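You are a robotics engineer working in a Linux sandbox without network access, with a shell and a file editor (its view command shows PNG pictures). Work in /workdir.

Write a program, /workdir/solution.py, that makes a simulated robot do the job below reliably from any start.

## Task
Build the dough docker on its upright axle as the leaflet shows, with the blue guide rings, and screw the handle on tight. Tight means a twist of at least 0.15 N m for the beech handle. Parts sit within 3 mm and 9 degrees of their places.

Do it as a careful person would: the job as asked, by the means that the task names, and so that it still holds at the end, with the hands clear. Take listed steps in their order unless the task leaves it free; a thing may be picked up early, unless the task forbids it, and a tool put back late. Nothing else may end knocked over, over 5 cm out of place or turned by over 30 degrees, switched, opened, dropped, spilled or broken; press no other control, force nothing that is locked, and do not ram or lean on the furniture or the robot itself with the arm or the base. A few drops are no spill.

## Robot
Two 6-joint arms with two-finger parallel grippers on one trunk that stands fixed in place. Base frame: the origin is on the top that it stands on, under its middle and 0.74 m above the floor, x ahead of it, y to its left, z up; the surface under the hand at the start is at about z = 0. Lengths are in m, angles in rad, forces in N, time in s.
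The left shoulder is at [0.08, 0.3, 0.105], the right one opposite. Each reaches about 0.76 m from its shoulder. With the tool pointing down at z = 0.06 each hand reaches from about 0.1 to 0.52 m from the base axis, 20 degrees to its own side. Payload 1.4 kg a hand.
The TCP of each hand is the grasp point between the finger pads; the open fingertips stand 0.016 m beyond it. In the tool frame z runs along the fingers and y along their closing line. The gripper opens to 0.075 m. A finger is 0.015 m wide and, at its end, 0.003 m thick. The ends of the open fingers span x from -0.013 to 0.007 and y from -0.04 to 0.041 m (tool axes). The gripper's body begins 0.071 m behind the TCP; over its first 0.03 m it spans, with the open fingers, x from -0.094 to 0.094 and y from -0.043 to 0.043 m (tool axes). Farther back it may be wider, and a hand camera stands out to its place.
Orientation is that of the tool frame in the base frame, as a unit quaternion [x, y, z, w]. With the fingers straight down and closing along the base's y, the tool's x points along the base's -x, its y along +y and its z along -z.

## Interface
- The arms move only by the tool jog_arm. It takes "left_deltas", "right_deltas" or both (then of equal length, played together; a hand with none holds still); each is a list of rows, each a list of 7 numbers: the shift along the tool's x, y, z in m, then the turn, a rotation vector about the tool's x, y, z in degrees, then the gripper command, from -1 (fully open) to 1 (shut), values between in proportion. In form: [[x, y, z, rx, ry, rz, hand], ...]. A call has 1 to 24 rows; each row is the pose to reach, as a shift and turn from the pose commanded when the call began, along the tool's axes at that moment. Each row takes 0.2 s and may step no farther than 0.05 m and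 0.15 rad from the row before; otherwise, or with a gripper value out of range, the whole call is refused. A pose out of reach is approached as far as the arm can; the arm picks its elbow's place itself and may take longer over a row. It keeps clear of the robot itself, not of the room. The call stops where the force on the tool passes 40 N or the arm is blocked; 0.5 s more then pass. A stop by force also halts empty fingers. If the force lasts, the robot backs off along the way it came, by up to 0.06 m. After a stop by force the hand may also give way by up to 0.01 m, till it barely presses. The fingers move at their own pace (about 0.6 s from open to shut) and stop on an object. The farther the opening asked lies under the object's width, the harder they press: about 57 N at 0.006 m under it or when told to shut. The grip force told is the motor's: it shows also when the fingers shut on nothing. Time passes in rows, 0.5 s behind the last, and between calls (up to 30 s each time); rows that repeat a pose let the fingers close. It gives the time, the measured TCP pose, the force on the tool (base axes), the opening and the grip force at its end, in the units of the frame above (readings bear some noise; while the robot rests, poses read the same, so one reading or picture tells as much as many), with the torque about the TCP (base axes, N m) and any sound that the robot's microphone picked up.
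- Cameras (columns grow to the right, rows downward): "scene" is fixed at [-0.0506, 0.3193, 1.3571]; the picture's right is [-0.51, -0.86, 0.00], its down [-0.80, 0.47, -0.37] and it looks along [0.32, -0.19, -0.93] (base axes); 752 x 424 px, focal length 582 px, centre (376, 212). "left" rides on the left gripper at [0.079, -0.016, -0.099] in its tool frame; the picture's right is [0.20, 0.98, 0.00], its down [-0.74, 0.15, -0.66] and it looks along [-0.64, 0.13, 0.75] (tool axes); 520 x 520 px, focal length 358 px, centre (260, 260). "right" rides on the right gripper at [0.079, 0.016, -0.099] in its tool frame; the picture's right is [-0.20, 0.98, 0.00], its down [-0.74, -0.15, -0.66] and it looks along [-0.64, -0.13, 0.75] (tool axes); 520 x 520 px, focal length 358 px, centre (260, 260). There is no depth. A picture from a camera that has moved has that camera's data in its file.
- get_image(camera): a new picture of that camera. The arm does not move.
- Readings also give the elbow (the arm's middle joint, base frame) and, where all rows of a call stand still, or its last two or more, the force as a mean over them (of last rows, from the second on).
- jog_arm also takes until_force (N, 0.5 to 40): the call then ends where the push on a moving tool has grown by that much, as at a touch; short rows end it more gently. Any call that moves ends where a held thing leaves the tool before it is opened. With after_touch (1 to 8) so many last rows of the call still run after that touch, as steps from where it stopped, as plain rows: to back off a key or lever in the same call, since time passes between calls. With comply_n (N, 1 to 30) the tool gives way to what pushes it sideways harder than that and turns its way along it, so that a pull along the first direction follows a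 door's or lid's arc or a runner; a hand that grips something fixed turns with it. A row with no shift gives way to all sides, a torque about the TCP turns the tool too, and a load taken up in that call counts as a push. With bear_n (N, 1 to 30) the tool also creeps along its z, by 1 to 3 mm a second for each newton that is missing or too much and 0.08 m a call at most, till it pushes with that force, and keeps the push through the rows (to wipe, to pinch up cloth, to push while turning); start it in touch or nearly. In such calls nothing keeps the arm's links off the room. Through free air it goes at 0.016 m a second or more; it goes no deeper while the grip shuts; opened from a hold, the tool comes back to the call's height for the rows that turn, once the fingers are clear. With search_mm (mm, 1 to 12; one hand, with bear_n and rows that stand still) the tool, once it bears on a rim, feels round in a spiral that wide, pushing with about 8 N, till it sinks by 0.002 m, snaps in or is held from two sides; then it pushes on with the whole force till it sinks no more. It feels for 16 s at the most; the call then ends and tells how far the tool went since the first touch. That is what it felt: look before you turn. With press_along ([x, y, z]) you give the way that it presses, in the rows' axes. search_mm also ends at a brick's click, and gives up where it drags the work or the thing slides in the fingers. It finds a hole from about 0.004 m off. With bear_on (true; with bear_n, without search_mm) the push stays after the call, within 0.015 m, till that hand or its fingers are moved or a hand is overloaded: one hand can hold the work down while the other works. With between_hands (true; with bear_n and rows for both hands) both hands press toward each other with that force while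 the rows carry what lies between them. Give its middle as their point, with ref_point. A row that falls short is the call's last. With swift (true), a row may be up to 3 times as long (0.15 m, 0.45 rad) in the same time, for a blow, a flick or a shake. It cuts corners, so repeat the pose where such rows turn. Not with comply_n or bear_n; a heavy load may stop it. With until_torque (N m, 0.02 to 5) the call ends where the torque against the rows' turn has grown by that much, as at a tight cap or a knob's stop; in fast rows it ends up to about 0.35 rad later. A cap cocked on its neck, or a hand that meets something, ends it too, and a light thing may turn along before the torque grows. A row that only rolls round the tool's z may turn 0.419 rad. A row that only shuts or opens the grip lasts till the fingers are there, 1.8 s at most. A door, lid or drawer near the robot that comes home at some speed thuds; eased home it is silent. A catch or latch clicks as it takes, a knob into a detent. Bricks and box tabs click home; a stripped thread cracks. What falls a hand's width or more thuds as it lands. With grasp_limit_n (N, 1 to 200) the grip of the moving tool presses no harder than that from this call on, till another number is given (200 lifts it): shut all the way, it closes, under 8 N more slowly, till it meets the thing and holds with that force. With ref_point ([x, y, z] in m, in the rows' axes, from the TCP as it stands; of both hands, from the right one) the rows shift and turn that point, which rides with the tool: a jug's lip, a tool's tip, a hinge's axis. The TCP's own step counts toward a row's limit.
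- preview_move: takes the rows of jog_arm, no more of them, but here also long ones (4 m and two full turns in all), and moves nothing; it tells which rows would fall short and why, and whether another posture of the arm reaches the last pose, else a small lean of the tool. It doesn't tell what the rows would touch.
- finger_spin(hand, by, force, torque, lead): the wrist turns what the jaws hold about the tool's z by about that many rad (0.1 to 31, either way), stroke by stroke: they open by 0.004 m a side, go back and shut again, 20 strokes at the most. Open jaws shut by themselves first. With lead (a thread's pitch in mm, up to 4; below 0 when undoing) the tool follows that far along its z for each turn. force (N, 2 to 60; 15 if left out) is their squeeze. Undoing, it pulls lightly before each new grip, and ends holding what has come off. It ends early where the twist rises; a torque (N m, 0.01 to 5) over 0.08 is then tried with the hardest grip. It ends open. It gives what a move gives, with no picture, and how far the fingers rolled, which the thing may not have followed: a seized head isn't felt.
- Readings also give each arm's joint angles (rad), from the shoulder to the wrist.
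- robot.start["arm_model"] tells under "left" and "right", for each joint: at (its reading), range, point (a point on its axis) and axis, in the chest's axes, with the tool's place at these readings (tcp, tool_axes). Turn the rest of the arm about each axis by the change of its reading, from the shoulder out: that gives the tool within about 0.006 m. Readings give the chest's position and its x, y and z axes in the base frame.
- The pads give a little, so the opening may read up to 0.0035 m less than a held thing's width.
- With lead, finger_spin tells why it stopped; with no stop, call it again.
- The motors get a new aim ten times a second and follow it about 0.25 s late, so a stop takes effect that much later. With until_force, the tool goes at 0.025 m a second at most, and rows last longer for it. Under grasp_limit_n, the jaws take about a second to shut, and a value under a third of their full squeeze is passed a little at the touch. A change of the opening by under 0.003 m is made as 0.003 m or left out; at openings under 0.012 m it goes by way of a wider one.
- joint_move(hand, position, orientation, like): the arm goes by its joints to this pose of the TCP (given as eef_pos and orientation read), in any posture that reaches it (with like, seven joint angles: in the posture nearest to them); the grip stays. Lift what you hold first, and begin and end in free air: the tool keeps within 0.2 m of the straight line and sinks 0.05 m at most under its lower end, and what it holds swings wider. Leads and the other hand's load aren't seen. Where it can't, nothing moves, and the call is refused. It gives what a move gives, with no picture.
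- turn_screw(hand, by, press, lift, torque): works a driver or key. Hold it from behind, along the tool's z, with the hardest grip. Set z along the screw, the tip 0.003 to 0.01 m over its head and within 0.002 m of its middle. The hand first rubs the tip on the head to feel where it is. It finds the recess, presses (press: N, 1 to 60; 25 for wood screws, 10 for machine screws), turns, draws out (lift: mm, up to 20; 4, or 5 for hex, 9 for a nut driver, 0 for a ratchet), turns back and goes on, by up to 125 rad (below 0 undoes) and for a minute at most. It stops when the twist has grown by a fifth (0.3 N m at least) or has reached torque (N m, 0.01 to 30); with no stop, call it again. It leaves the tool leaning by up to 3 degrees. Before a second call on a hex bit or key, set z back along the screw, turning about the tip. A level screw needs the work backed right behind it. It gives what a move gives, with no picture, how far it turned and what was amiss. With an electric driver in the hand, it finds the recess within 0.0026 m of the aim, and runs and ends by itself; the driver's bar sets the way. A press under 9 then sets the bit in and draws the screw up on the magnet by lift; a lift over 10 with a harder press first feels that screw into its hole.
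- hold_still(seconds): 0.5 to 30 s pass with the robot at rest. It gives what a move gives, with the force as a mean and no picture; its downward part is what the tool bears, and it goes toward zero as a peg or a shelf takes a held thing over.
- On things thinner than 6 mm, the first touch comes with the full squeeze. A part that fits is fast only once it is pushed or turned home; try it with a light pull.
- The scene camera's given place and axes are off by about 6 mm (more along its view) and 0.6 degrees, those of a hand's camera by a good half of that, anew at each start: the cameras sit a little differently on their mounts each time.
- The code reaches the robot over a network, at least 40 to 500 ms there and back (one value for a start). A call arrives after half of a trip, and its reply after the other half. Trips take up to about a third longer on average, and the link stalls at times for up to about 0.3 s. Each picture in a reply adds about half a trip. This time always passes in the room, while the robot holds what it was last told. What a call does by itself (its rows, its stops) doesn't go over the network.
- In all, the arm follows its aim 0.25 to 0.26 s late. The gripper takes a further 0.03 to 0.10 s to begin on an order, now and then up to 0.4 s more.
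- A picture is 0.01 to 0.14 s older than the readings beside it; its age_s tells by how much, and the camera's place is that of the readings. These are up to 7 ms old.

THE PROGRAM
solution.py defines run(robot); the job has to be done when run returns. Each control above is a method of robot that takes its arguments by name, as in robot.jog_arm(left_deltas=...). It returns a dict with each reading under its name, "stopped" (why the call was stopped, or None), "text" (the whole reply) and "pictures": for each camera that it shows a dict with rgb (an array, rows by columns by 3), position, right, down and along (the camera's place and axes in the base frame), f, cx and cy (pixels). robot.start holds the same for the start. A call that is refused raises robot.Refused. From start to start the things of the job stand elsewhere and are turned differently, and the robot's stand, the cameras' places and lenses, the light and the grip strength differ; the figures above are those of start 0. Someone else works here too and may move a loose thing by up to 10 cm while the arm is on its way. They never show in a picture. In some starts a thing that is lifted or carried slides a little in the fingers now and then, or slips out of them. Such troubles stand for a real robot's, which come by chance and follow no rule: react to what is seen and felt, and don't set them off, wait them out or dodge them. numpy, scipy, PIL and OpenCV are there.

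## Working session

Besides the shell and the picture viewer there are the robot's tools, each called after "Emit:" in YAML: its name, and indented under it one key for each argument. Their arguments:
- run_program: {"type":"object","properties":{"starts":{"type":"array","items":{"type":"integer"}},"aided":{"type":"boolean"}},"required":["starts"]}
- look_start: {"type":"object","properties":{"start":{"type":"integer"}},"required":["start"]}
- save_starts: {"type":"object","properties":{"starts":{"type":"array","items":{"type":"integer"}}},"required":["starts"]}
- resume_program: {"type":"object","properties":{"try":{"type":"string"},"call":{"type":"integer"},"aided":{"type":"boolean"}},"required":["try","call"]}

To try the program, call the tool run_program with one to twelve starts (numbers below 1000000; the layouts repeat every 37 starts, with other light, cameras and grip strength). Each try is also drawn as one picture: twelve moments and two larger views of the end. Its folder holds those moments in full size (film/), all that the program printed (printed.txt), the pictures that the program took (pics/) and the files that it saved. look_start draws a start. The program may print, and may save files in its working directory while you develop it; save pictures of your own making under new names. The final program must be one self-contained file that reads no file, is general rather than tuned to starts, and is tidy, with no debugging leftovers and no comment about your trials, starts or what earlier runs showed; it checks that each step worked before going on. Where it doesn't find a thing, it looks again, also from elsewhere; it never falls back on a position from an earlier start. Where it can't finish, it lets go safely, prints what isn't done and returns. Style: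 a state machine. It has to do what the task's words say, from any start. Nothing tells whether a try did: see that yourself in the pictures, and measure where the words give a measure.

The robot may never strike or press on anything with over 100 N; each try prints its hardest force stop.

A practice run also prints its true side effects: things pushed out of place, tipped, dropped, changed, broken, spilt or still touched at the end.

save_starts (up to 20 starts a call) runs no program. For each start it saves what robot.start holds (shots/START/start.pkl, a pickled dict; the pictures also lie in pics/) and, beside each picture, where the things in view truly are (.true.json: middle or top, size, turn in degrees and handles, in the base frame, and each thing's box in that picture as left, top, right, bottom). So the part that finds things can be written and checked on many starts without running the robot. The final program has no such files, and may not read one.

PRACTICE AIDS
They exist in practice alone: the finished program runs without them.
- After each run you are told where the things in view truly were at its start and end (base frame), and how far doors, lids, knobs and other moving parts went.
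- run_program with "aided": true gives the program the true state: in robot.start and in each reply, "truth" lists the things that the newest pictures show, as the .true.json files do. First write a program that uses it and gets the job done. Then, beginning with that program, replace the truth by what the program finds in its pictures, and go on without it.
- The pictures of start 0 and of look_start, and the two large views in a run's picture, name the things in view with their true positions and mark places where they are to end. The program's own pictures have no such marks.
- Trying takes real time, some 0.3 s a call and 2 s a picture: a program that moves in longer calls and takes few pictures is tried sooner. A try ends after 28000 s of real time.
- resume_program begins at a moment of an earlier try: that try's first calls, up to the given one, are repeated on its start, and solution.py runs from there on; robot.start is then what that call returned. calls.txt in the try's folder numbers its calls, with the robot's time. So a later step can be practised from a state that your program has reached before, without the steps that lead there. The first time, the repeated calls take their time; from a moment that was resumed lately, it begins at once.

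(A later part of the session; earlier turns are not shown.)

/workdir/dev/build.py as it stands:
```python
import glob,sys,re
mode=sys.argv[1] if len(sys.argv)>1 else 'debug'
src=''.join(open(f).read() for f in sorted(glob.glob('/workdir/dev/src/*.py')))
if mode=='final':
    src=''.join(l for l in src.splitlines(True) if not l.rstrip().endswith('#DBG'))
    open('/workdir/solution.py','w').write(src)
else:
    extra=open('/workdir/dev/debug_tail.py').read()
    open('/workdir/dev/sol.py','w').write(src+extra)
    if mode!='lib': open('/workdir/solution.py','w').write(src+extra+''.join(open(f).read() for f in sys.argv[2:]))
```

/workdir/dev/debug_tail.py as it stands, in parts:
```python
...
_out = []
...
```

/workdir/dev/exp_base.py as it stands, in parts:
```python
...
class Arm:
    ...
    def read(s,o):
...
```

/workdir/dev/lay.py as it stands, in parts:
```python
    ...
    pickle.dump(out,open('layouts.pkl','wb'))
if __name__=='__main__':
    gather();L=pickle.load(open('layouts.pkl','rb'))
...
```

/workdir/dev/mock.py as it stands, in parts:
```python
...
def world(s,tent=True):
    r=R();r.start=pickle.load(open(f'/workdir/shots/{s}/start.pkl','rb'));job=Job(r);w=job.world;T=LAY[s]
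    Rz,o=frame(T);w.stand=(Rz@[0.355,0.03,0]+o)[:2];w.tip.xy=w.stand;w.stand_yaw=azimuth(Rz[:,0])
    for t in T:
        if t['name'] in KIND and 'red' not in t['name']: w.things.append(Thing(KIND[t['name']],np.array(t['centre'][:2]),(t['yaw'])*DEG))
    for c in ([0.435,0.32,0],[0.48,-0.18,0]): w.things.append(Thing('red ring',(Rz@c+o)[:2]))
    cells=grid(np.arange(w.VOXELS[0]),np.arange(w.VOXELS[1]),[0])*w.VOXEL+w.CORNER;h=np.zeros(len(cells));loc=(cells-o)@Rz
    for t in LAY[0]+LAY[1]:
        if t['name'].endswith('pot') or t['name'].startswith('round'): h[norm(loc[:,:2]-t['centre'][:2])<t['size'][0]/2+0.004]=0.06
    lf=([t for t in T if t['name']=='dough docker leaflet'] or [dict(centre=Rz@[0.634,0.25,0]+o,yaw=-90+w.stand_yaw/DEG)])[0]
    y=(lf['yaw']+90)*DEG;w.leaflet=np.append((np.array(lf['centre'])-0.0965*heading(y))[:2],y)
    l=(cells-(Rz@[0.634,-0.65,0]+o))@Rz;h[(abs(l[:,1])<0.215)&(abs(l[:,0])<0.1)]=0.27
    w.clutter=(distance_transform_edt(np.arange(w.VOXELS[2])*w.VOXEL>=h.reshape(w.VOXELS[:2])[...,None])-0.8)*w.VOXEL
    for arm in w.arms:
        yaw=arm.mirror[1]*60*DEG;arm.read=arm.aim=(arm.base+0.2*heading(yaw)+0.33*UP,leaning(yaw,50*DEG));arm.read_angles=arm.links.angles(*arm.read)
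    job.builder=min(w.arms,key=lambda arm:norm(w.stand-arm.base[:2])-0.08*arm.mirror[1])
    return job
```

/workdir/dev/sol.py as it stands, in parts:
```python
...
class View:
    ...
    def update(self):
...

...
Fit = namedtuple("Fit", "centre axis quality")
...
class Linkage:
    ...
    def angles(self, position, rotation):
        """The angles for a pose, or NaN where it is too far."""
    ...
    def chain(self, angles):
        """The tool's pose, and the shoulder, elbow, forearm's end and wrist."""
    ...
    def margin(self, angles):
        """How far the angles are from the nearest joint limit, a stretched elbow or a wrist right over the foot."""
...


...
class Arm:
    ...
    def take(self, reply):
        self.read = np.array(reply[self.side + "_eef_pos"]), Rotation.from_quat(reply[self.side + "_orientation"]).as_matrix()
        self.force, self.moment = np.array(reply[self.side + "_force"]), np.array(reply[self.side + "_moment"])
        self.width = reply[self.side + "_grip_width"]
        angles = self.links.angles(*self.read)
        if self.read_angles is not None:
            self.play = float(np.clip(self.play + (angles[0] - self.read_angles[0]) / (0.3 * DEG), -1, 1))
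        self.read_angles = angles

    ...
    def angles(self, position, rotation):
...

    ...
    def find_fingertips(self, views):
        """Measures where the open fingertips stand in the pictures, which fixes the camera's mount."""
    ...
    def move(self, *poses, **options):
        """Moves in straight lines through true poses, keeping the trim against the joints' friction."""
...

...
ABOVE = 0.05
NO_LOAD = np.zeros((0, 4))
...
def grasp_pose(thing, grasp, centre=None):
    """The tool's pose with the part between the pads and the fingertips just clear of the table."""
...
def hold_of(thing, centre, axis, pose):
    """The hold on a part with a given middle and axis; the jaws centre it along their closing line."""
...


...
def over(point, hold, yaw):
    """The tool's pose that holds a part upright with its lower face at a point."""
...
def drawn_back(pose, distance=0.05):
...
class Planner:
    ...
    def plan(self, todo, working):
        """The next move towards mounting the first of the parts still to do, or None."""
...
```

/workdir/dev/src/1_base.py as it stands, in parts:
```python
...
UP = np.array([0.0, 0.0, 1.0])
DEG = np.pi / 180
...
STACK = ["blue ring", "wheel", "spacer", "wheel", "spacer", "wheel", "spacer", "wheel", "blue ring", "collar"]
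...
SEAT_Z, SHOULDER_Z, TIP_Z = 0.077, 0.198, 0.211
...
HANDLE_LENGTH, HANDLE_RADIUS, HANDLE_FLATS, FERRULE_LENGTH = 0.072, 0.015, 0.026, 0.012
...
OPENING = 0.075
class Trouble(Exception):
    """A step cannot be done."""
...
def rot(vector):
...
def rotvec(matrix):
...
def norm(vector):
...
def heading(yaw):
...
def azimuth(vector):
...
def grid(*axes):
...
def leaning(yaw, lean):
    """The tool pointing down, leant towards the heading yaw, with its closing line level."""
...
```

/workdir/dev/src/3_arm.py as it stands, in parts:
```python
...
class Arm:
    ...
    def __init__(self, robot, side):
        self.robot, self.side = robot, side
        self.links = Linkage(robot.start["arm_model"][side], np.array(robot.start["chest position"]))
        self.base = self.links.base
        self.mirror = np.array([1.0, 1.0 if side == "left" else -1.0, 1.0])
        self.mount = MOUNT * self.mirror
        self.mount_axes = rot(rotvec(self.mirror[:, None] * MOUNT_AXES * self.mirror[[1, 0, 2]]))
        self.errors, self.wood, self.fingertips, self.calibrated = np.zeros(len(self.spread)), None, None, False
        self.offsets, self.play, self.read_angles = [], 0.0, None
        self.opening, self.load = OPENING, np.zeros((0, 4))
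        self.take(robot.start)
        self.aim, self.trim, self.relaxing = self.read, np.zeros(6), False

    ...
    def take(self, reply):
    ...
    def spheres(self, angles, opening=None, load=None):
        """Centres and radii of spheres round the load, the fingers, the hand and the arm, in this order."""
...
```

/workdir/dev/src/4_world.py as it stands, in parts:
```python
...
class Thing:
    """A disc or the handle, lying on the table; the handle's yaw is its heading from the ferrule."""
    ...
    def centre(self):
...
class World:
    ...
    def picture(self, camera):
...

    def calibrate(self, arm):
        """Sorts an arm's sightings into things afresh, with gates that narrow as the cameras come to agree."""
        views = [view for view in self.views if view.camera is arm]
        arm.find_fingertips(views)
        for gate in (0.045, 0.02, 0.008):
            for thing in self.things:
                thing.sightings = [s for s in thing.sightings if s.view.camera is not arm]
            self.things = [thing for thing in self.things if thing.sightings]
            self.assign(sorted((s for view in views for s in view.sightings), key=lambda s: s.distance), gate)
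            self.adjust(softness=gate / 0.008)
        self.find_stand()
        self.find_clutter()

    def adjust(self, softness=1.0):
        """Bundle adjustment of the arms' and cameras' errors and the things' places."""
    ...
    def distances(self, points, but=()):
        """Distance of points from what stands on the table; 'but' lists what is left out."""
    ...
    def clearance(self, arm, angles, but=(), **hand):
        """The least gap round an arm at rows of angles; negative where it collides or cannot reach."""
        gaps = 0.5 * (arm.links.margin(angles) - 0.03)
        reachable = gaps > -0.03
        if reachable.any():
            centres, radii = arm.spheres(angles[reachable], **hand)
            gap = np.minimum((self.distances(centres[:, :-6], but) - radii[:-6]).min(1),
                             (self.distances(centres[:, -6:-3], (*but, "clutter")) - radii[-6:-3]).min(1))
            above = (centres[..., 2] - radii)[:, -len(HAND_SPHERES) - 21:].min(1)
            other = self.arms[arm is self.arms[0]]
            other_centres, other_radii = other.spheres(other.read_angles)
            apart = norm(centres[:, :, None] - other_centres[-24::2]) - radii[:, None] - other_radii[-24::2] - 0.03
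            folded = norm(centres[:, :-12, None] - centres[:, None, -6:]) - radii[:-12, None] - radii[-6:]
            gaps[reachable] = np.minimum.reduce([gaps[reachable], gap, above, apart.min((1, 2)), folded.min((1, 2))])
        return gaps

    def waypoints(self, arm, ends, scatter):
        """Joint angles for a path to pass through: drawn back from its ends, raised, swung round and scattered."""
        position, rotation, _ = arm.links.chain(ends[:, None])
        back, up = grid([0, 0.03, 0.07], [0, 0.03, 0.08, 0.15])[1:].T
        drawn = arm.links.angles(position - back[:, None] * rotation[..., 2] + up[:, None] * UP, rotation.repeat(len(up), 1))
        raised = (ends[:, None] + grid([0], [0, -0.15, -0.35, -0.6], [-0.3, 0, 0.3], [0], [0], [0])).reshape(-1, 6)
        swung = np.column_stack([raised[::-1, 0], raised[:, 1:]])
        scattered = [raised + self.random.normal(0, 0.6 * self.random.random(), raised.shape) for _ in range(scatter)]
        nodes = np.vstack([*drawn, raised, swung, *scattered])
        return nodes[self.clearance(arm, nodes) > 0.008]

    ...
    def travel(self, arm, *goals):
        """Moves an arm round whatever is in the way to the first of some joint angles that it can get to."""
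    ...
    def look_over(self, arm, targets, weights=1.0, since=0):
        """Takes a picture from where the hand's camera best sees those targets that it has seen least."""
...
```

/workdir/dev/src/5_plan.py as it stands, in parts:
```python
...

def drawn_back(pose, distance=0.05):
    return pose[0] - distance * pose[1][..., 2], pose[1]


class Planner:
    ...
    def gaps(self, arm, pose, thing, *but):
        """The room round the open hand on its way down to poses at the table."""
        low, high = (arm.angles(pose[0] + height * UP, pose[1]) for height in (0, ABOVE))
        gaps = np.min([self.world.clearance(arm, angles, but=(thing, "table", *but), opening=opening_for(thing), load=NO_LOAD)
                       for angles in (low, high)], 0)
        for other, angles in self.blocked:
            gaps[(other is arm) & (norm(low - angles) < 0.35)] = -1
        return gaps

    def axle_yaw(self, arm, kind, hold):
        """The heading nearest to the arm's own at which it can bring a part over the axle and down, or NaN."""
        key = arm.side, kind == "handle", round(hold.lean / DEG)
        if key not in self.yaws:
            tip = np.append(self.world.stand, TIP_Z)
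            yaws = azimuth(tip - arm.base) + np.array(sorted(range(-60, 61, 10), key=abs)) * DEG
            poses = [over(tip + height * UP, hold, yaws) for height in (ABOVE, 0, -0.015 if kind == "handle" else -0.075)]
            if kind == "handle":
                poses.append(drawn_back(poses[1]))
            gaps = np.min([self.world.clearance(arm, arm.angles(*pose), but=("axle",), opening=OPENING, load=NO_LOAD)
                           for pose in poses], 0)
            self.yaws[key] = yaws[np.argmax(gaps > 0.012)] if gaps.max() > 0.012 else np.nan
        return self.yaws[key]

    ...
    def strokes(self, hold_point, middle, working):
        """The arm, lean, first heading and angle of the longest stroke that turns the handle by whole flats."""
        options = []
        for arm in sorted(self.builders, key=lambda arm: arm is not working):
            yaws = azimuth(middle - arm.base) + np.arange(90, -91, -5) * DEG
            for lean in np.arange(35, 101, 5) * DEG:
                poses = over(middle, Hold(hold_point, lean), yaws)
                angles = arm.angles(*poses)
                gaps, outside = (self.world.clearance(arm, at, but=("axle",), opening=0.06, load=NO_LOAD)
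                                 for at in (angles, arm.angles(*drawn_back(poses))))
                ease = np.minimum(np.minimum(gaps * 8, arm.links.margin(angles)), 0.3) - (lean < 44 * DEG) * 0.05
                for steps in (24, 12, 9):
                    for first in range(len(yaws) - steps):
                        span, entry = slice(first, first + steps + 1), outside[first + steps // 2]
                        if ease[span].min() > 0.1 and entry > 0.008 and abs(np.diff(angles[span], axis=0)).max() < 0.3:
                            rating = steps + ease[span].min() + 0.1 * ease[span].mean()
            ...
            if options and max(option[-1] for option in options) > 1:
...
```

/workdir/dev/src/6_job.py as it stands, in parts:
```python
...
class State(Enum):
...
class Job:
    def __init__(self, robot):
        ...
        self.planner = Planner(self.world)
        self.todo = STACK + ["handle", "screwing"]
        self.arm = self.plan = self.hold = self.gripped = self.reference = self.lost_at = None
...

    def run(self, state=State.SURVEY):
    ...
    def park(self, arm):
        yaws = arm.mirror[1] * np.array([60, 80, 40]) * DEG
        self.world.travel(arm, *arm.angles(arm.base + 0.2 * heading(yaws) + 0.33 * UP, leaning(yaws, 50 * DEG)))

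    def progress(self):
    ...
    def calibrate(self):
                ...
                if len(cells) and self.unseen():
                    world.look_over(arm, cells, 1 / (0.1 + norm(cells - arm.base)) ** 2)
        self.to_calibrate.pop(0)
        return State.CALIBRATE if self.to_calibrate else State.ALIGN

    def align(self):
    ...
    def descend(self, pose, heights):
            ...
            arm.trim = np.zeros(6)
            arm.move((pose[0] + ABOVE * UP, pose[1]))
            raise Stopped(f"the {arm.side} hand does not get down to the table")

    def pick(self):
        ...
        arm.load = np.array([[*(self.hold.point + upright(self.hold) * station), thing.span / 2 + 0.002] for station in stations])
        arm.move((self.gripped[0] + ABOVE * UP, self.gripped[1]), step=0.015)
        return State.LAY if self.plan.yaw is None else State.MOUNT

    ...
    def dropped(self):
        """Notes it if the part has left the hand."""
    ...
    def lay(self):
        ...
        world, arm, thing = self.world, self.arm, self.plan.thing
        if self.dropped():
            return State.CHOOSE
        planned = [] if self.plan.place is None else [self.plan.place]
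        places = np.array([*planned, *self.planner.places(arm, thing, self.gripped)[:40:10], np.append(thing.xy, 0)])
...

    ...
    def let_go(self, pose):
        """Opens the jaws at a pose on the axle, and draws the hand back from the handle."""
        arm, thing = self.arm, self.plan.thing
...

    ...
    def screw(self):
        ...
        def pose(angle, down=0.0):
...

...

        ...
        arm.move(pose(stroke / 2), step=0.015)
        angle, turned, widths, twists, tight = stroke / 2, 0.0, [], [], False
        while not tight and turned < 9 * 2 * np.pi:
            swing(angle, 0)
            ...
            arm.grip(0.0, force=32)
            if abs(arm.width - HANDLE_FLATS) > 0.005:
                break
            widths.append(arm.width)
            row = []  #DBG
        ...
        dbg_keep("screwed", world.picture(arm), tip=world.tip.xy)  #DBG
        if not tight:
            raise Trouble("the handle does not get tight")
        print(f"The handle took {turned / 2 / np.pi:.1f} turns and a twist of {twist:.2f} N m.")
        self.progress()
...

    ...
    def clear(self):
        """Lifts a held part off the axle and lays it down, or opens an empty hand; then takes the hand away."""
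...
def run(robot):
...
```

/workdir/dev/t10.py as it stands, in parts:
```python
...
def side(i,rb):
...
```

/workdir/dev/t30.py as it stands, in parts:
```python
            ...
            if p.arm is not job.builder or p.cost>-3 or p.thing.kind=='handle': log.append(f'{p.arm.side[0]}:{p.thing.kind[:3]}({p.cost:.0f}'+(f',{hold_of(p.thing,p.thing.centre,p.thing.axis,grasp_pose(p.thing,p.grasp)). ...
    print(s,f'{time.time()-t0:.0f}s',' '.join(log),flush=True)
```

```bash
cd /workdir/dev && python - <<'E'
def sub(s,old,new,count=1):
    assert s.count(old)>=1,old
    return s.replace(old,new)
s=open('src/4_world.py').read()
s=sub(s,'''    def calibrate(self, arm):
        """Sorts an arm's sightings into things afresh, with gates that narrow as the cameras come to agree."""
        views = [view for view in self.views if view.camera is arm]
        arm.find_fingertips(views)
        for gate in (0.045, 0.02, 0.008):
            for thing in self.things:
                thing.sightings = [s for s in thing.sightings if s.view.camera is not arm]
            self.things = [thing for thing in self.things if thing.sightings]
''','''    def unassign(self, arm):
        for thing in self.things:
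            thing.sightings = [sighting for sighting in thing.sightings if sighting.view.camera is not arm]
        self.things = [thing for thing in self.things if thing.sightings]

    def forget(self, arm):
        """Throws away all that an arm's camera has shown."""
        self.unassign(arm)
        self.views = [view for view in self.views if view.camera is not arm]
        arm.errors, arm.fingertips = np.zeros(len(arm.spread)), None
        self.adjust()

    def calibrate(self, arm):
        """Sorts an arm's sightings into things afresh, with gates that narrow as the cameras come to agree."""
        views = [view for view in self.views if view.camera is arm]
        arm.find_fingertips(views)
        for gate in (0.045, 0.02, 0.008):
            self.unassign(arm)
''')
open('src/4_world.py','w').write(s)
s=open('src/6_job.py').read()
s=sub(s,'''                    world.look_over(arm, cells, 1 / (0.1 + norm(cells - arm.base)) ** 2)
''','''                    world.look_over(arm, cells, 1 / (0.1 + norm(cells - arm.base)) ** 2)
        else:
            world.forget(arm)
''')
s=sub(s,'''        if self.dropped():
            return State.CHECK
        view = world.picture(arm)''','''        if self.dropped():
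            return State.CHOOSE if thing.kind == "handle" else State.CHECK
        view = world.picture(arm)''')
s=sub(s,'''        angle, turned, widths, twists, tight = stroke / 2, 0.0, [], [], False
''','''        angle, turned, widths, twists, tight, there = stroke / 2, 0.0, [], [], False, True
''')
s=sub(s,'''            if abs(arm.width - HANDLE_FLATS) > 0.005:
                break
''','''            there = abs(arm.width - HANDLE_FLATS) < 0.005
            if not there:
                break
''')
s=sub(s,'''        if not tight:
            raise Trouble("the handle does not get tight")
''','''        if not there:
            self.todo.insert(0, "handle")
            self.lost_at, world.axle_top = world.stand, TIP_Z
            raise Trouble("the handle is not on the axle")
        if not tight:
            raise Trouble("the handle does not get tight")
''')
open('src/6_job.py','w').write(s)
E
python build.py lib; cat > sim.py <<'E'
# kinematic dry run of the whole job on the true layouts, with random arm errors and no pictures
from mock import *
import sys,time,sol,traceback
class Bot:
    Refused=ValueError
    def __init__(s,job): s.job=job;s.calls=0;s.rows=0;s.width={a.side:OPENING for a in job.world.arms};s.turn=0;s.worst=1
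    def jog_arm(s,grasp_limit_n=None,**k):
        (key,rows),=k.items();side=key.split('_')[0];arm=s.job.world.arms[side=='right'];p,r=arm.aim;s.calls+=1;s.rows+=len(rows)
        R=np.array(rows);assert np.isfinite(R).all()
        st=np.diff(np.vstack([np.zeros(3),R[:,:3]]),axis=0);assert norm(st).max()<0.05
        M=rot(np.vstack([np.zeros(3),R[:,3:6]*DEG]));assert norm(rotvec(M[1:]@M[:-1].transpose(0,2,1))).max()<0.15
        a=arm.links.angles(p+R[:,:3]@r.T,r@M[1:]);s.worst=min(s.worst,arm.links.margin(a).min())
        p,r=p+r@R[-1,:3],r@M[-1];w=(1-R[-1,6])/2*OPENING;mom=0
        if w==0:
            w=s.job.plan.thing.span
            if s.job.todo[0]=='screwing':
                s.turn+=1
                if s.turn>12: w+=0.002;mom=1
        return {'stopped':None,side+'_eef_pos':p,side+'_orientation':Rotation.from_matrix(r).as_quat(),side+'_force':[0,0,0],side+'_moment':[0,0,mom],side+'_grip_width':w}
class V:
    def share(s,*a): return 1,1
sol.fit_part=lambda v,k,c,a,m,**o:Fit(c,a,1.0);sol.sight_tip=lambda *a:None;sol.dbg_keep=lambda *a,**k:None;sol.print=lambda *a:None
def trial(s,seed,shuffle=False):
    job=world(s);w=job.world;rng=np.random.default_rng(seed);bot=Bot(job)
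    for k in set(STACK)|{'handle'}:
        while sum(t.kind==k for t in w.things)<job.todo.count(k): job.todo.remove(k)
    if shuffle:
        for t in w.things:
            if t.kind!='red ring' and (t.kind=='handle' or rng.random()<0.3):
                for _ in range(50):
                    n=Thing(t.kind,t.xy+rng.uniform(0.03,0.1)*heading(rng.uniform(0,7))[:2],rng.uniform(0,7))
                    if w.distances(n.centre[None],but=(t,'table'))[0]>max(t.span,t.length)/2+0.01 and n.xy[0]>0.08 and norm(n.xy-w.stand)<0.36: t.__dict__.update(n.__dict__);break
    for a in w.arms: a.robot=bot;a.errors=rng.normal(0,0.8,len(a.spread))*a.spread;a.calibrated=True
    w.picture=w.look=lambda c:V();w.find_tip=lambda arm:9;w.find_stand=w.find_clutter=lambda:None
    w.find_handle=lambda v:next((t for t in w.things if t.kind=='handle' and t.present),None)
    job.in_hand=lambda v,h:(h,1);job.locate=lambda t,c,v:c
    job.peck=lambda off,op=job.peck:(op(off),0.0)[1] if off[1]>0.007 else op(off)
    job.planner.arms=sorted(w.arms,key=lambda a:a is not job.builder);job.to_align=job.planner.arms[::-1]
    sol._out.clear();t0=time.time()
    try: job.run(State.ALIGN)
    except Exception: sol._out.append('TROUBLE CRASH '+traceback.format_exc()[-600:])
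    o=sol._out;plans=[l.split() for l in o if ' plan ' in l]
    det=[p[2][0]+'~'+p[3][:3] for p in plans if p[-1]!='None'];tr=[l[12:] for l in o if 'TROUBLE' in l]
    print(s,seed,f'{time.time()-t0:.0f}s',bot.calls,f'{bot.worst:.2f}',''.join(a.side[0] for a in job.planner.builders),''.join(p[2][0] for p in plans),*det,*[l[12:].replace('.0000','') for l in o if 'strokes' in l][:1],
          'SEARCH'*any('== SEARCH' in l for l in o),tr[:3] or '',job.todo[:1] or '',flush=True)
    return job
if __name__=='__main__':
    seed=int(sys.argv[1])
    for s in [int(a) for a in sys.argv[2:]]: trial(s,seed*100+s,seed>=10)
E
export OMP_NUM_THREADS=1 OPENBLAS_NUM_THREADS=1; (python sim.py 0 $(seq 0 18) > /tmp/a.txt 2>&1 &  python sim.py 0 $(seq 19 36) > /tmp/b.txt 2>&1; wait); cat /tmp/a.txt /tmp/b.txt | cut -c1-260
```

```text
0 0 0s 10 0.22    ['Expected `rot_vec` to have shape (3,) or (N, 3), got (2, 1, 3)', 'Expected `rot_vec` to have shape (3,) or (N, 3), got (2, 1, 3)', 'Expected `rot_vec` to have shape (3,) or (N, 3), got (2, 1, 3)'] ['blue ring']
1 1 0s 10 0.22    ['Expected `rot_vec` to have shape (3,) or (N, 3), got (2, 1, 3)', 'Expected `rot_vec` to have shape (3,) or (N, 3), got (2, 1, 3)', 'Expected `rot_vec` to have shape (3,) or (N, 3), got (2, 1, 3)'] ['blue ring']
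2 2 0s 10 0.22    ['Expected `rot_vec` to have shape (3,) or (N, 3), got (2, 1, 3)', 'Expected `rot_vec` to have shape (3,) or (N, 3), got (2, 1, 3)', 'Expected `rot_vec` to have shape (3,) or (N, 3), got (2, 1, 3)'] ['blue ring']
3 3 0s 10 0.22    ['Expected `rot_vec` to have shape (3,) or (N, 3), got (2, 1, 3)', 'Expected `rot_vec` to have shape (3,) or (N, 3), got (2, 1, 3)', 'Expected `rot_vec` to have shape (3,) or (N, 3), got (2, 1, 3)'] ['blue ring']
4 4 0s 10 0.22    ['Expected `rot_vec` to have shape (3,) or (N, 3), got (2, 1, 3)', 'Expected `rot_vec` to have shape (3,) or (N, 3), got (2, 1, 3)', 'Expected `rot_vec` to have shape (3,) or (N, 3), got (2, 1, 3)'] ['blue ring']
5 5 0s 10 0.22    ['Expected `rot_vec` to have shape (3,) or (N, 3), got (2, 1, 3)', 'Expected `rot_vec` to have shape (3,) or (N, 3), got (2, 1, 3)', 'Expected `rot_vec` to have shape (3,) or (N, 3), got (2, 1, 3)'] ['blue ring']
6 6 0s 10 0.22    ['Expected `rot_vec` to have shape (3,) or (N, 3), got (2, 1, 3)', 'Expected `rot_vec` to have shape (3,) or (N, 3), got (2, 1, 3)', 'Expected `rot_vec` to have shape (3,) or (N, 3), got (2, 1, 3)'] ['blue ring']
7 7 0s 10 0.22    ['Expected `rot_vec` to have shape (3,) or (N, 3), got (2, 1, 3)', 'Expected `rot_vec` to have shape (3,) or (N, 3), got (2, 1, 3)', 'Expected `rot_vec` to have shape (3,) or (N, 3), got (2, 1, 3)'] ['blue ring']
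8 8 0s 10 0.22    ['Expected `rot_vec` to have shape (3,) or (N, 3), got (2, 1, 3)', 'Expected `rot_vec` to have shape (3,) or (N, 3), got (2, 1, 3)', 'Expected `rot_vec` to have shape (3,) or (N, 3), got (2, 1, 3)'] ['blue ring']
9 9 0s 10 0.22    ['Expected `rot_vec` to have shape (3,) or (N, 3), got (2, 1, 3)', 'Expected `rot_vec` to have shape (3,) or (N, 3), got (2, 1, 3)', 'Expected `rot_vec` to have shape (3,) or (N, 3), got (2, 1, 3)'] ['wheel']
10 10 0s 10 0.22    ['Expected `rot_vec` to have shape (3,) or (N, 3), got (2, 1, 3)', 'Expected `rot_vec` to have shape (3,) or (N, 3), got (2, 1, 3)', 'Expected `rot_vec` to have shape (3,) or (N, 3), got (2, 1, 3)'] ['blue ring']
11 11 0s 10 0.22    ['Expected `rot_vec` to have shape (3,) or (N, 3), got (2, 1, 3)', 'Expected `rot_vec` to have shape (3,) or (N, 3), got (2, 1, 3)', 'Expected `rot_vec` to have shape (3,) or (N, 3), got (2, 1, 3)'] ['blue ring']
12 12 0s 10 0.22    ['Expected `rot_vec` to have shape (3,) or (N, 3), got (2, 1, 3)', 'Expected `rot_vec` to have shape (3,) or (N, 3), got (2, 1, 3)', 'Expected `rot_vec` to have shape (3,) or (N, 3), got (2, 1, 3)'] ['blue ring']
13 13 0s 10 0.22    ['Expected `rot_vec` to have shape (3,) or (N, 3), got (2, 1, 3)', 'Expected `rot_vec` to have shape (3,) or (N, 3), got (2, 1, 3)', 'Expected `rot_vec` to have shape (3,) or (N, 3), got (2, 1, 3)'] ['blue ring']
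14 14 0s 10 0.22    ['Expected `rot_vec` to have shape (3,) or (N, 3), got (2, 1, 3)', 'Expected `rot_vec` to have shape (3,) or (N, 3), got (2, 1, 3)', 'Expected `rot_vec` to have shape (3,) or (N, 3), got (2, 1, 3)'] ['blue ring']
15 15 0s 10 0.22    ['Expected `rot_vec` to have shape (3,) or (N, 3), got (2, 1, 3)', 'Expected `rot_vec` to have shape (3,) or (N, 3), got (2, 1, 3)', 'Expected `rot_vec` to have shape (3,) or (N, 3), got (2, 1, 3)'] ['blue ring']
16 16 0s 10 0.22    ['Expected `rot_vec` to have shape (3,) or (N, 3), got (2, 1, 3)', 'Expected `rot_vec` to have shape (3,) or (N, 3), got (2, 1, 3)', 'Expected `rot_vec` to have shape (3,) or (N, 3), got (2, 1, 3)'] ['blue ring']
17 17 0s 10 0.22    ['Expected `rot_vec` to have shape (3,) or (N, 3), got (2, 1, 3)', 'Expected `rot_vec` to have shape (3,) or (N, 3), got (2, 1, 3)', 'Expected `rot_vec` to have shape (3,) or (N, 3), got (2, 1, 3)'] ['blue ring']
18 18 0s 10 0.22    ['Expected `rot_vec` to have shape (3,) or (N, 3), got (2, 1, 3)', 'Expected `rot_vec` to have shape (3,) or (N, 3), got (2, 1, 3)', 'Expected `rot_vec` to have shape (3,) or (N, 3), got (2, 1, 3)'] ['blue ring']
19 19 0s 10 0.22    ['Expected `rot_vec` to have shape (3,) or (N, 3), got (2, 1, 3)', 'Expected `rot_vec` to have shape (3,) or (N, 3), got (2, 1, 3)', 'Expected `rot_vec` to have shape (3,) or (N, 3), got (2, 1, 3)'] ['blue ring']
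20 20 0s 10 0.22    ['Expected `rot_vec` to have shape (3,) or (N, 3), got (2, 1, 3)', 'Expected `rot_vec` to have shape (3,) or (N, 3), got (2, 1, 3)', 'Expected `rot_vec` to have shape (3,) or (N, 3), got (2, 1, 3)'] ['blue ring']
21 21 0s 10 0.22    ['Expected `rot_vec` to have shape (3,) or (N, 3), got (2, 1, 3)', 'Expected `rot_vec` to have shape (3,) or (N, 3), got (2, 1, 3)', 'Expected `rot_vec` to have shape (3,) or (N, 3), got (2, 1, 3)'] ['blue ring']
22 22 0s 10 0.22    ['Expected `rot_vec` to have shape (3,) or (N, 3), got (2, 1, 3)', 'Expected `rot_vec` to have shape (3,) or (N, 3), got (2, 1, 3)', 'Expected `rot_vec` to have shape (3,) or (N, 3), got (2, 1, 3)'] ['wheel']
23 23 0s 10 0.22    ['Expected `rot_vec` to have shape (3,) or (N, 3), got (2, 1, 3)', 'Expected `rot_vec` to have shape (3,) or (N, 3), got (2, 1, 3)', 'Expected `rot_vec` to have shape (3,) or (N, 3), got (2, 1, 3)'] ['blue ring']
24 24 0s 10 0.22    ['Expected `rot_vec` to have shape (3,) or (N, 3), got (2, 1, 3)', 'Expected `rot_vec` to have shape (3,) or (N, 3), got (2, 1, 3)', 'Expected `rot_vec` to have shape (3,) or (N, 3), got (2, 1, 3)'] ['blue ring']
25 25 0s 10 0.22    ['Expected `rot_vec` to have shape (3,) or (N, 3), got (2, 1, 3)', 'Expected `rot_vec` to have shape (3,) or (N, 3), got (2, 1, 3)', 'Expected `rot_vec` to have shape (3,) or (N, 3), got (2, 1, 3)'] ['blue ring']
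26 26 0s 10 0.22    ['Expected `rot_vec` to have shape (3,) or (N, 3), got (2, 1, 3)', 'Expected `rot_vec` to have shape (3,) or (N, 3), got (2, 1, 3)', 'Expected `rot_vec` to have shape (3,) or (N, 3), got (2, 1, 3)'] ['blue ring']
27 27 0s 10 0.22    ['Expected `rot_vec` to have shape (3,) or (N, 3), got (2, 1, 3)', 'Expected `rot_vec` to have shape (3,) or (N, 3), got (2, 1, 3)', 'Expected `rot_vec` to have shape (3,) or (N, 3), got (2, 1, 3)'] ['blue ring']
28 28 0s 10 0.22    ['Expected `rot_vec` to have shape (3,) or (N, 3), got (2, 1, 3)', 'Expected `rot_vec` to have shape (3,) or (N, 3), got (2, 1, 3)', 'Expected `rot_vec` to have shape (3,) or (N, 3), got (2, 1, 3)'] ['blue ring']
29 29 0s 10 0.22    ['Expected `rot_vec` to have shape (3,) or (N, 3), got (2, 1, 3)', 'Expected `rot_vec` to have shape (3,) or (N, 3), got (2, 1, 3)', 'Expected `rot_vec` to have shape (3,) or (N, 3), got (2, 1, 3)'] ['blue ring']
30 30 0s 10 0.22    ['Expected `rot_vec` to have shape (3,) or (N, 3), got (2, 1, 3)', 'Expected `rot_vec` to have shape (3,) or (N, 3), got (2, 1, 3)', 'Expected `rot_vec` to have shape (3,) or (N, 3), got (2, 1, 3)'] ['blue ring']
31 31 0s 10 0.22    ['Expected `rot_vec` to have shape (3,) or (N, 3), got (2, 1, 3)', 'Expected `rot_vec` to have shape (3,) or (N, 3), got (2, 1, 3)', 'Expected `rot_vec` to have shape (3,) or (N, 3), got (2, 1, 3)'] ['wheel']
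32 32 0s 10 0.22    ['Expected `rot_vec` to have shape (3,) or (N, 3), got (2, 1, 3)', 'Expected `rot_vec` to have shape (3,) or (N, 3), got (2, 1, 3)', 'Expected `rot_vec` to have shape (3,) or (N, 3), got (2, 1, 3)'] ['blue ring']
33 33 0s 10 0.22    ['Expected `rot_vec` to have shape (3,) or (N, 3), got (2, 1, 3)', 'Expected `rot_vec` to have shape (3,) or (N, 3), got (2, 1, 3)', 'Expected `rot_vec` to have shape (3,) or (N, 3), got (2, 1, 3)'] ['blue ring']
34 34 0s 10 0.22    ['Expected `rot_vec` to have shape (3,) or (N, 3), got (2, 1, 3)', 'Expected `rot_vec` to have shape (3,) or (N, 3), got (2, 1, 3)', 'Expected `rot_vec` to have shape (3,) or (N, 3), got (2, 1, 3)'] ['blue ring']
35 35 0s 10 0.22    ['Expected `rot_vec` to have shape (3,) or (N, 3), got (2, 1, 3)', 'Expected `rot_vec` to have shape (3,) or (N, 3), got (2, 1, 3)', 'Expected `rot_vec` to have shape (3,) or (N, 3), got (2, 1, 3)'] ['blue ring']
36 36 0s 10 0.22    ['Expected `rot_vec` to have shape (3,) or (N, 3), got (2, 1, 3)', 'Expected `rot_vec` to have shape (3,) or (N, 3), got (2, 1, 3)', 'Expected `rot_vec` to have shape (3,) or (N, 3), got (2, 1, 3)'] ['blue ring']
```

```bash
cd /workdir/dev && python - <<'E'
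s=open('src/4_world.py').read()
old=s[s.index("        position, rotation, _ = arm.links.chain(ends[:, None])"):s.index("        raised = (ends[:, None] + grid([0], [0, -0.15")]
s=s.replace(old,'''        position, rotation, _ = arm.links.chain(ends.repeat(12, 0))
        _, back, up = grid([0, 1], [0, 0.03, 0.07], [0, 0.03, 0.08, 0.15]).T
        drawn = arm.links.angles(position - back[:, None] * rotation[..., 2] + up[:, None] * UP, rotation)[back + up > 0]
''').replace("np.vstack([*drawn, raised","np.vstack([drawn, raised")
open('src/4_world.py','w').write(s)
E
python build.py lib; sed -i 's/    Refused=ValueError/    class Refused(Exception): pass/; s/job=world(s);w=job.world;rng=np.random.default_rng(seed);bot=Bot(job)/job=world(s);w=job.world;rng=np.random.default_rng(seed);job.robot=bot=Bot(job)/; s/tr\[:3\] or/list(dict.fromkeys(tr))[:3] or/' sim.py; export OMP_NUM_THREADS=1 OPENBLAS_NUM_THREADS=1; python sim.py 0 0 2 | cut -c1-800
```

```text
0 0 144s 508 0.05 r rrrrrrrrrlllllllllllllllllllll l~col l~col l~col l~col l~col l~col l~col l~col l~col l~col l~col l~col l~col l~col l~col l~col l~col l~col l~col l~col l~col   ['collar']
2 2 83s 620 0.06 l lllllllllllllllllllllllllllllllll l~spa l~whe l~han l~han l~han l~han l~han l~han l~han l~han l~han l~han l~han l~han l~han l~han l~han l~han l~han l~han l~han l~han l~han   ['handle']
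```

```bash
cd /workdir/dev && python - <<'E'
def sub(s,old,new):
    assert s.count(old)>=1,old
    return s.replace(old,new)
s=open('src/3_arm.py').read()
s=sub(s,'''        self.take(robot.start)
''','''        yaw = self.mirror[1] * 60 * DEG
        self.rest = self.links.angles(self.base + 0.2 * heading(yaw) + 0.33 * UP, leaning(yaw, 50 * DEG))
        self.take(robot.start)
''')
open('src/3_arm.py','w').write(s)
s=open('src/4_world.py').read()
s=sub(s,'other.spheres(other.read_angles)','other.spheres(other.rest)')
s=sub(s,'''"""The least gap round an arm at rows of angles; negative where it collides or cannot reach."""''','''"""The least gap round an arm at rows of angles, with the other at rest; negative where it collides or cannot reach."""''')
open('src/4_world.py','w').write(s)
s=open('src/6_job.py').read()
s=sub(s,'''        yaws = arm.mirror[1] * np.array([60, 80, 40]) * DEG
        self.world.travel(arm, *arm.angles(arm.base + 0.2 * heading(yaws) + 0.33 * UP, leaning(yaws, 50 * DEG)))
''','''        self.world.travel(arm, arm.rest)
''')
open('src/6_job.py','w').write(s)
E
python build.py lib; cat > t43.py <<'E'
from mock import *
import sys
for s in map(int,sys.argv[1:]):
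    job=world(s);w=job.world;arm=job.builder;w.seat=SHOULDER_Z;tip=np.append(w.stand,TIP_Z);t=Thing('handle',np.array([0.3,0.2]),0.)
    yaws=azimuth(tip-arm.base)+np.arange(-110,111,10)*DEG;print(s,arm.side,norm(w.stand-arm.base[:2]).round(3))
    for lean in range(-45,46,10):
        hold=hold_of(t,t.centre,t.axis,grasp_pose(t,np.array([0,lean,0])*DEG))
        poses=[over(tip+h*UP,hold,yaws) for h in (ABOVE,0.03,0,-0.015)];poses.append(drawn_back(poses[2]))
        g=np.array([w.clearance(arm,arm.angles(*p),but=('axle',),opening=0.06,load=NO_LOAD) for p in poses])>0.012
        print(lean,round(hold.lean/DEG),''.join('#' if c.all() else 'b' if c[:4].all() else 'h' if c[1:].all() else '-' if c[1:4].all() else '.' for c in g.T))
E
python t43.py 2 36 0
```

```text
2 left 0.211
-45 45 ........-b###b-........
-35 55 ........b#####b........
-25 65 ........bbbbbbb........
-15 75 ........bbbbbbb........
-5 85 ........b.b.bbb........
5 95 ........b....bb........
15 105 .......................
25 115 .......................
35 125 .......................
45 135 .......................
36 left 0.323
-45 45 .......#########.......
-35 55 ......b#########b......
-25 65 ......b#########b......
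-15 75 ......b#########b......
-5 85 ......b#########b......
5 95 ......b#########b......
15 105 ........b#####b........
25 115 .......................
35 125 .......................
45 135 .......................
0 left 0.4
-45 45 .......#########.......
-35 55 ......###########......
-25 65 .....-###########-.....
-15 75 .....b###########b.....
-5 85 .....b###########b.....
5 95 ......b#########b......
15 105 ........#######........
25 115 .......................
35 125 .......................
45 135 .......................
```

```bash
cd /workdir/dev && python - <<'E'
def sub(s,old,new):
    assert s.count(old)>=1,old
    return s.replace(old,new)
s=open('src/5_plan.py').read()
s=sub(s,'''def drawn_back(pose, distance=0.05):
    return pose[0] - distance * pose[1][..., 2], pose[1]
''','''def raised(pose):
    return pose[0] + ABOVE * UP, pose[1]
''')
s=sub(s,'''            if kind == "handle":
                poses.append(drawn_back(poses[1]))
''','')
s=sub(s,"arm.angles(*drawn_back(poses))","arm.angles(*raised(poses))")
s=sub(s,"low, high = (arm.angles(pose[0] + height * UP, pose[1]) for height in (0, ABOVE))","low, high = arm.angles(*pose), arm.angles(*raised(pose))")
open('src/5_plan.py','w').write(s)
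s=open('src/6_job.py').read()
s=s.replace("drawn_back(","raised(")
s=sub(s,"arm.move((pose[0] + ABOVE * UP, pose[1]))","arm.move(raised(pose))")
s=sub(s,"arm.move((self.gripped[0] + ABOVE * UP, self.gripped[1]), step=0.015)","arm.move(raised(self.gripped), step=0.015)")
s=sub(s,"and draws the hand back from the handle","and lifts the hand off the handle")
open('src/6_job.py','w').write(s)
s=open('src/4_world.py').read()
s=s.replace("raised = (ends","lifted = (ends").replace("[raised[::-1, 0], raised[:, 1:]]","[lifted[::-1, 0], lifted[:, 1:]]").replace("[raised + self.random.normal(0, 0.6 * self.random.random(), raised.shape)","[lifted + self.random.normal(0, 0.6 * self.random.random(), lifted.shape)").replace("[drawn, raised, swung","[drawn, lifted, swung")
open('src/4_world.py','w').write(s)
E
python build.py lib; sed -i 's/\*det,/*det[:5],/' sim.py; cat > simall.sh <<'E'
export OMP_NUM_THREADS=1 OPENBLAS_NUM_THREADS=1
(timeout 560 python sim.py $1 $(seq 0 2 36) > /tmp/a.txt 2>&1 & timeout 560 python sim.py $1 $(seq 1 2 35) > /tmp/b.txt 2>&1; wait); cat /tmp/a.txt /tmp/b.txt | sort -n | cut -c1-220
E
bash simall.sh 0
```

```text
0 0 6s 282 0.05 lr llllllrrrlr right 65 108.2052 120   
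1 1 7s 300 0.06 lr llllllllllrr r~han right 70 108.1859 120   
2 2 9s 312 0.06 l lllllllllllll l~spa l~whe left 55 52.2811 60   
3 3 5s 277 0.10 lr lllllllllll left 70 17.5644 120   
4 4 6s 284 0.07 lr llllllllllr right 70 108.2052 120   
5 5 5s 284 0.10 lr lllllrrrrrr right 65 95.1648 120   
6 6 6s 277 0.05 lr llllllllllr right 70 97.9180 120   
7 7 6s 297 0.07 lr llllllrrrllr l~col right 70 108.2062 120   
8 8 6s 285 0.10 lr llllllrlrrrr right 70 97.9610 120  ['the right arm has no free way'] 
9 9 4s 254 0.09 lr llllllllll left 65 17.5635 120   
10 10 6s 277 0.11 lr lllllllllll left 70 17.5133 120   
11 11 6s 278 0.09 lr llllllllllr right 70 108.2052 120   
12 12 6s 280 0.06 lr lllllllllll left 70 17.5336 120   
13 13 6s 276 0.04 lr llllrrrrrrr r~whe right 65 97.9327 120   
14 14 7s 301 0.14 lr llllllllllrl r~han left 70 17.5336 120   
15 15 6s 308 0.08 l lllllllllllll l~spa l~han left 45 62.9607 60   
16 16 5s 277 0.12 lr lllllllllll left 65 17.5230 120   
17 17 5s 294 0.10 l llllllllllll l~han left 45 15.0694 60   
18 18 7s 278 0.06 lr lllllllrrrl left 70 17.5538 120   
19 19 16s 224 0.08 l llllllll SEARCH  ['blue ring']
20 20 6s 280 0.07 lr lllllllllrr right 70 108.2042 120   
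21 21 4s 290 0.13 l llllllllllll l~whe left 45 60.1597 60   
22 22 5s 259 0.10 lr lllllrrrrr right 70 97.9663 120   
23 23 5s 290 0.14 l llllllllllll l~whe left 45 71.2933 60   
24 24 5s 288 0.16 l llllllllllll l~spa left 45 63.8002 60   
25 25 7s 284 0.06 lr lllllllllrr right 65 108.1956 120   
26 26 6s 278 0.09 lr llllllllllr right 70 108.2149 120   
27 27 6s 278 0.06 lr lllllllrrll left 70 17.5327 120   
28 28 5s 272 0.06 l lllllllllll left 70 30.0212 120   
29 29 6s 279 0.08 lr lllllllllll left 70 8.5823 120   
30 30 6s 280 0.08 lr lllllllllll left 70 17.5441 120   
31 31 5s 267 0.11 lr llllllllrl left 70 7.4499 120   
32 32 9s 305 0.08 lr lllllrrrrlll l~han left 70 7.8137 120   
33 33 6s 281 0.07 lr rrrrrrrrrrr right 70 97.9637 120   
34 34 6s 281 0.04 lr llllllrrrrr right 65 108.2062 120   
35 35 6s 314 0.08 l lllllllllllll l~spa l~han left 45 63.7352 60   
36 36 4s 275 0.09 l lllllllllll left 45 63.7911 60   
```

```bash
cd /workdir/dev && rm -rf states/*_40.pkl && python build.py debug && (OMP_NUM_THREADS=1 OPENBLAS_NUM_THREADS=1 nohup sh -c 'for k in 10 11 12; do python sim.py $k $(seq 0 18) $(seq 20 36); done' > /tmp/shuffle.txt 2>&1 &)
```

```text
(no output)
```

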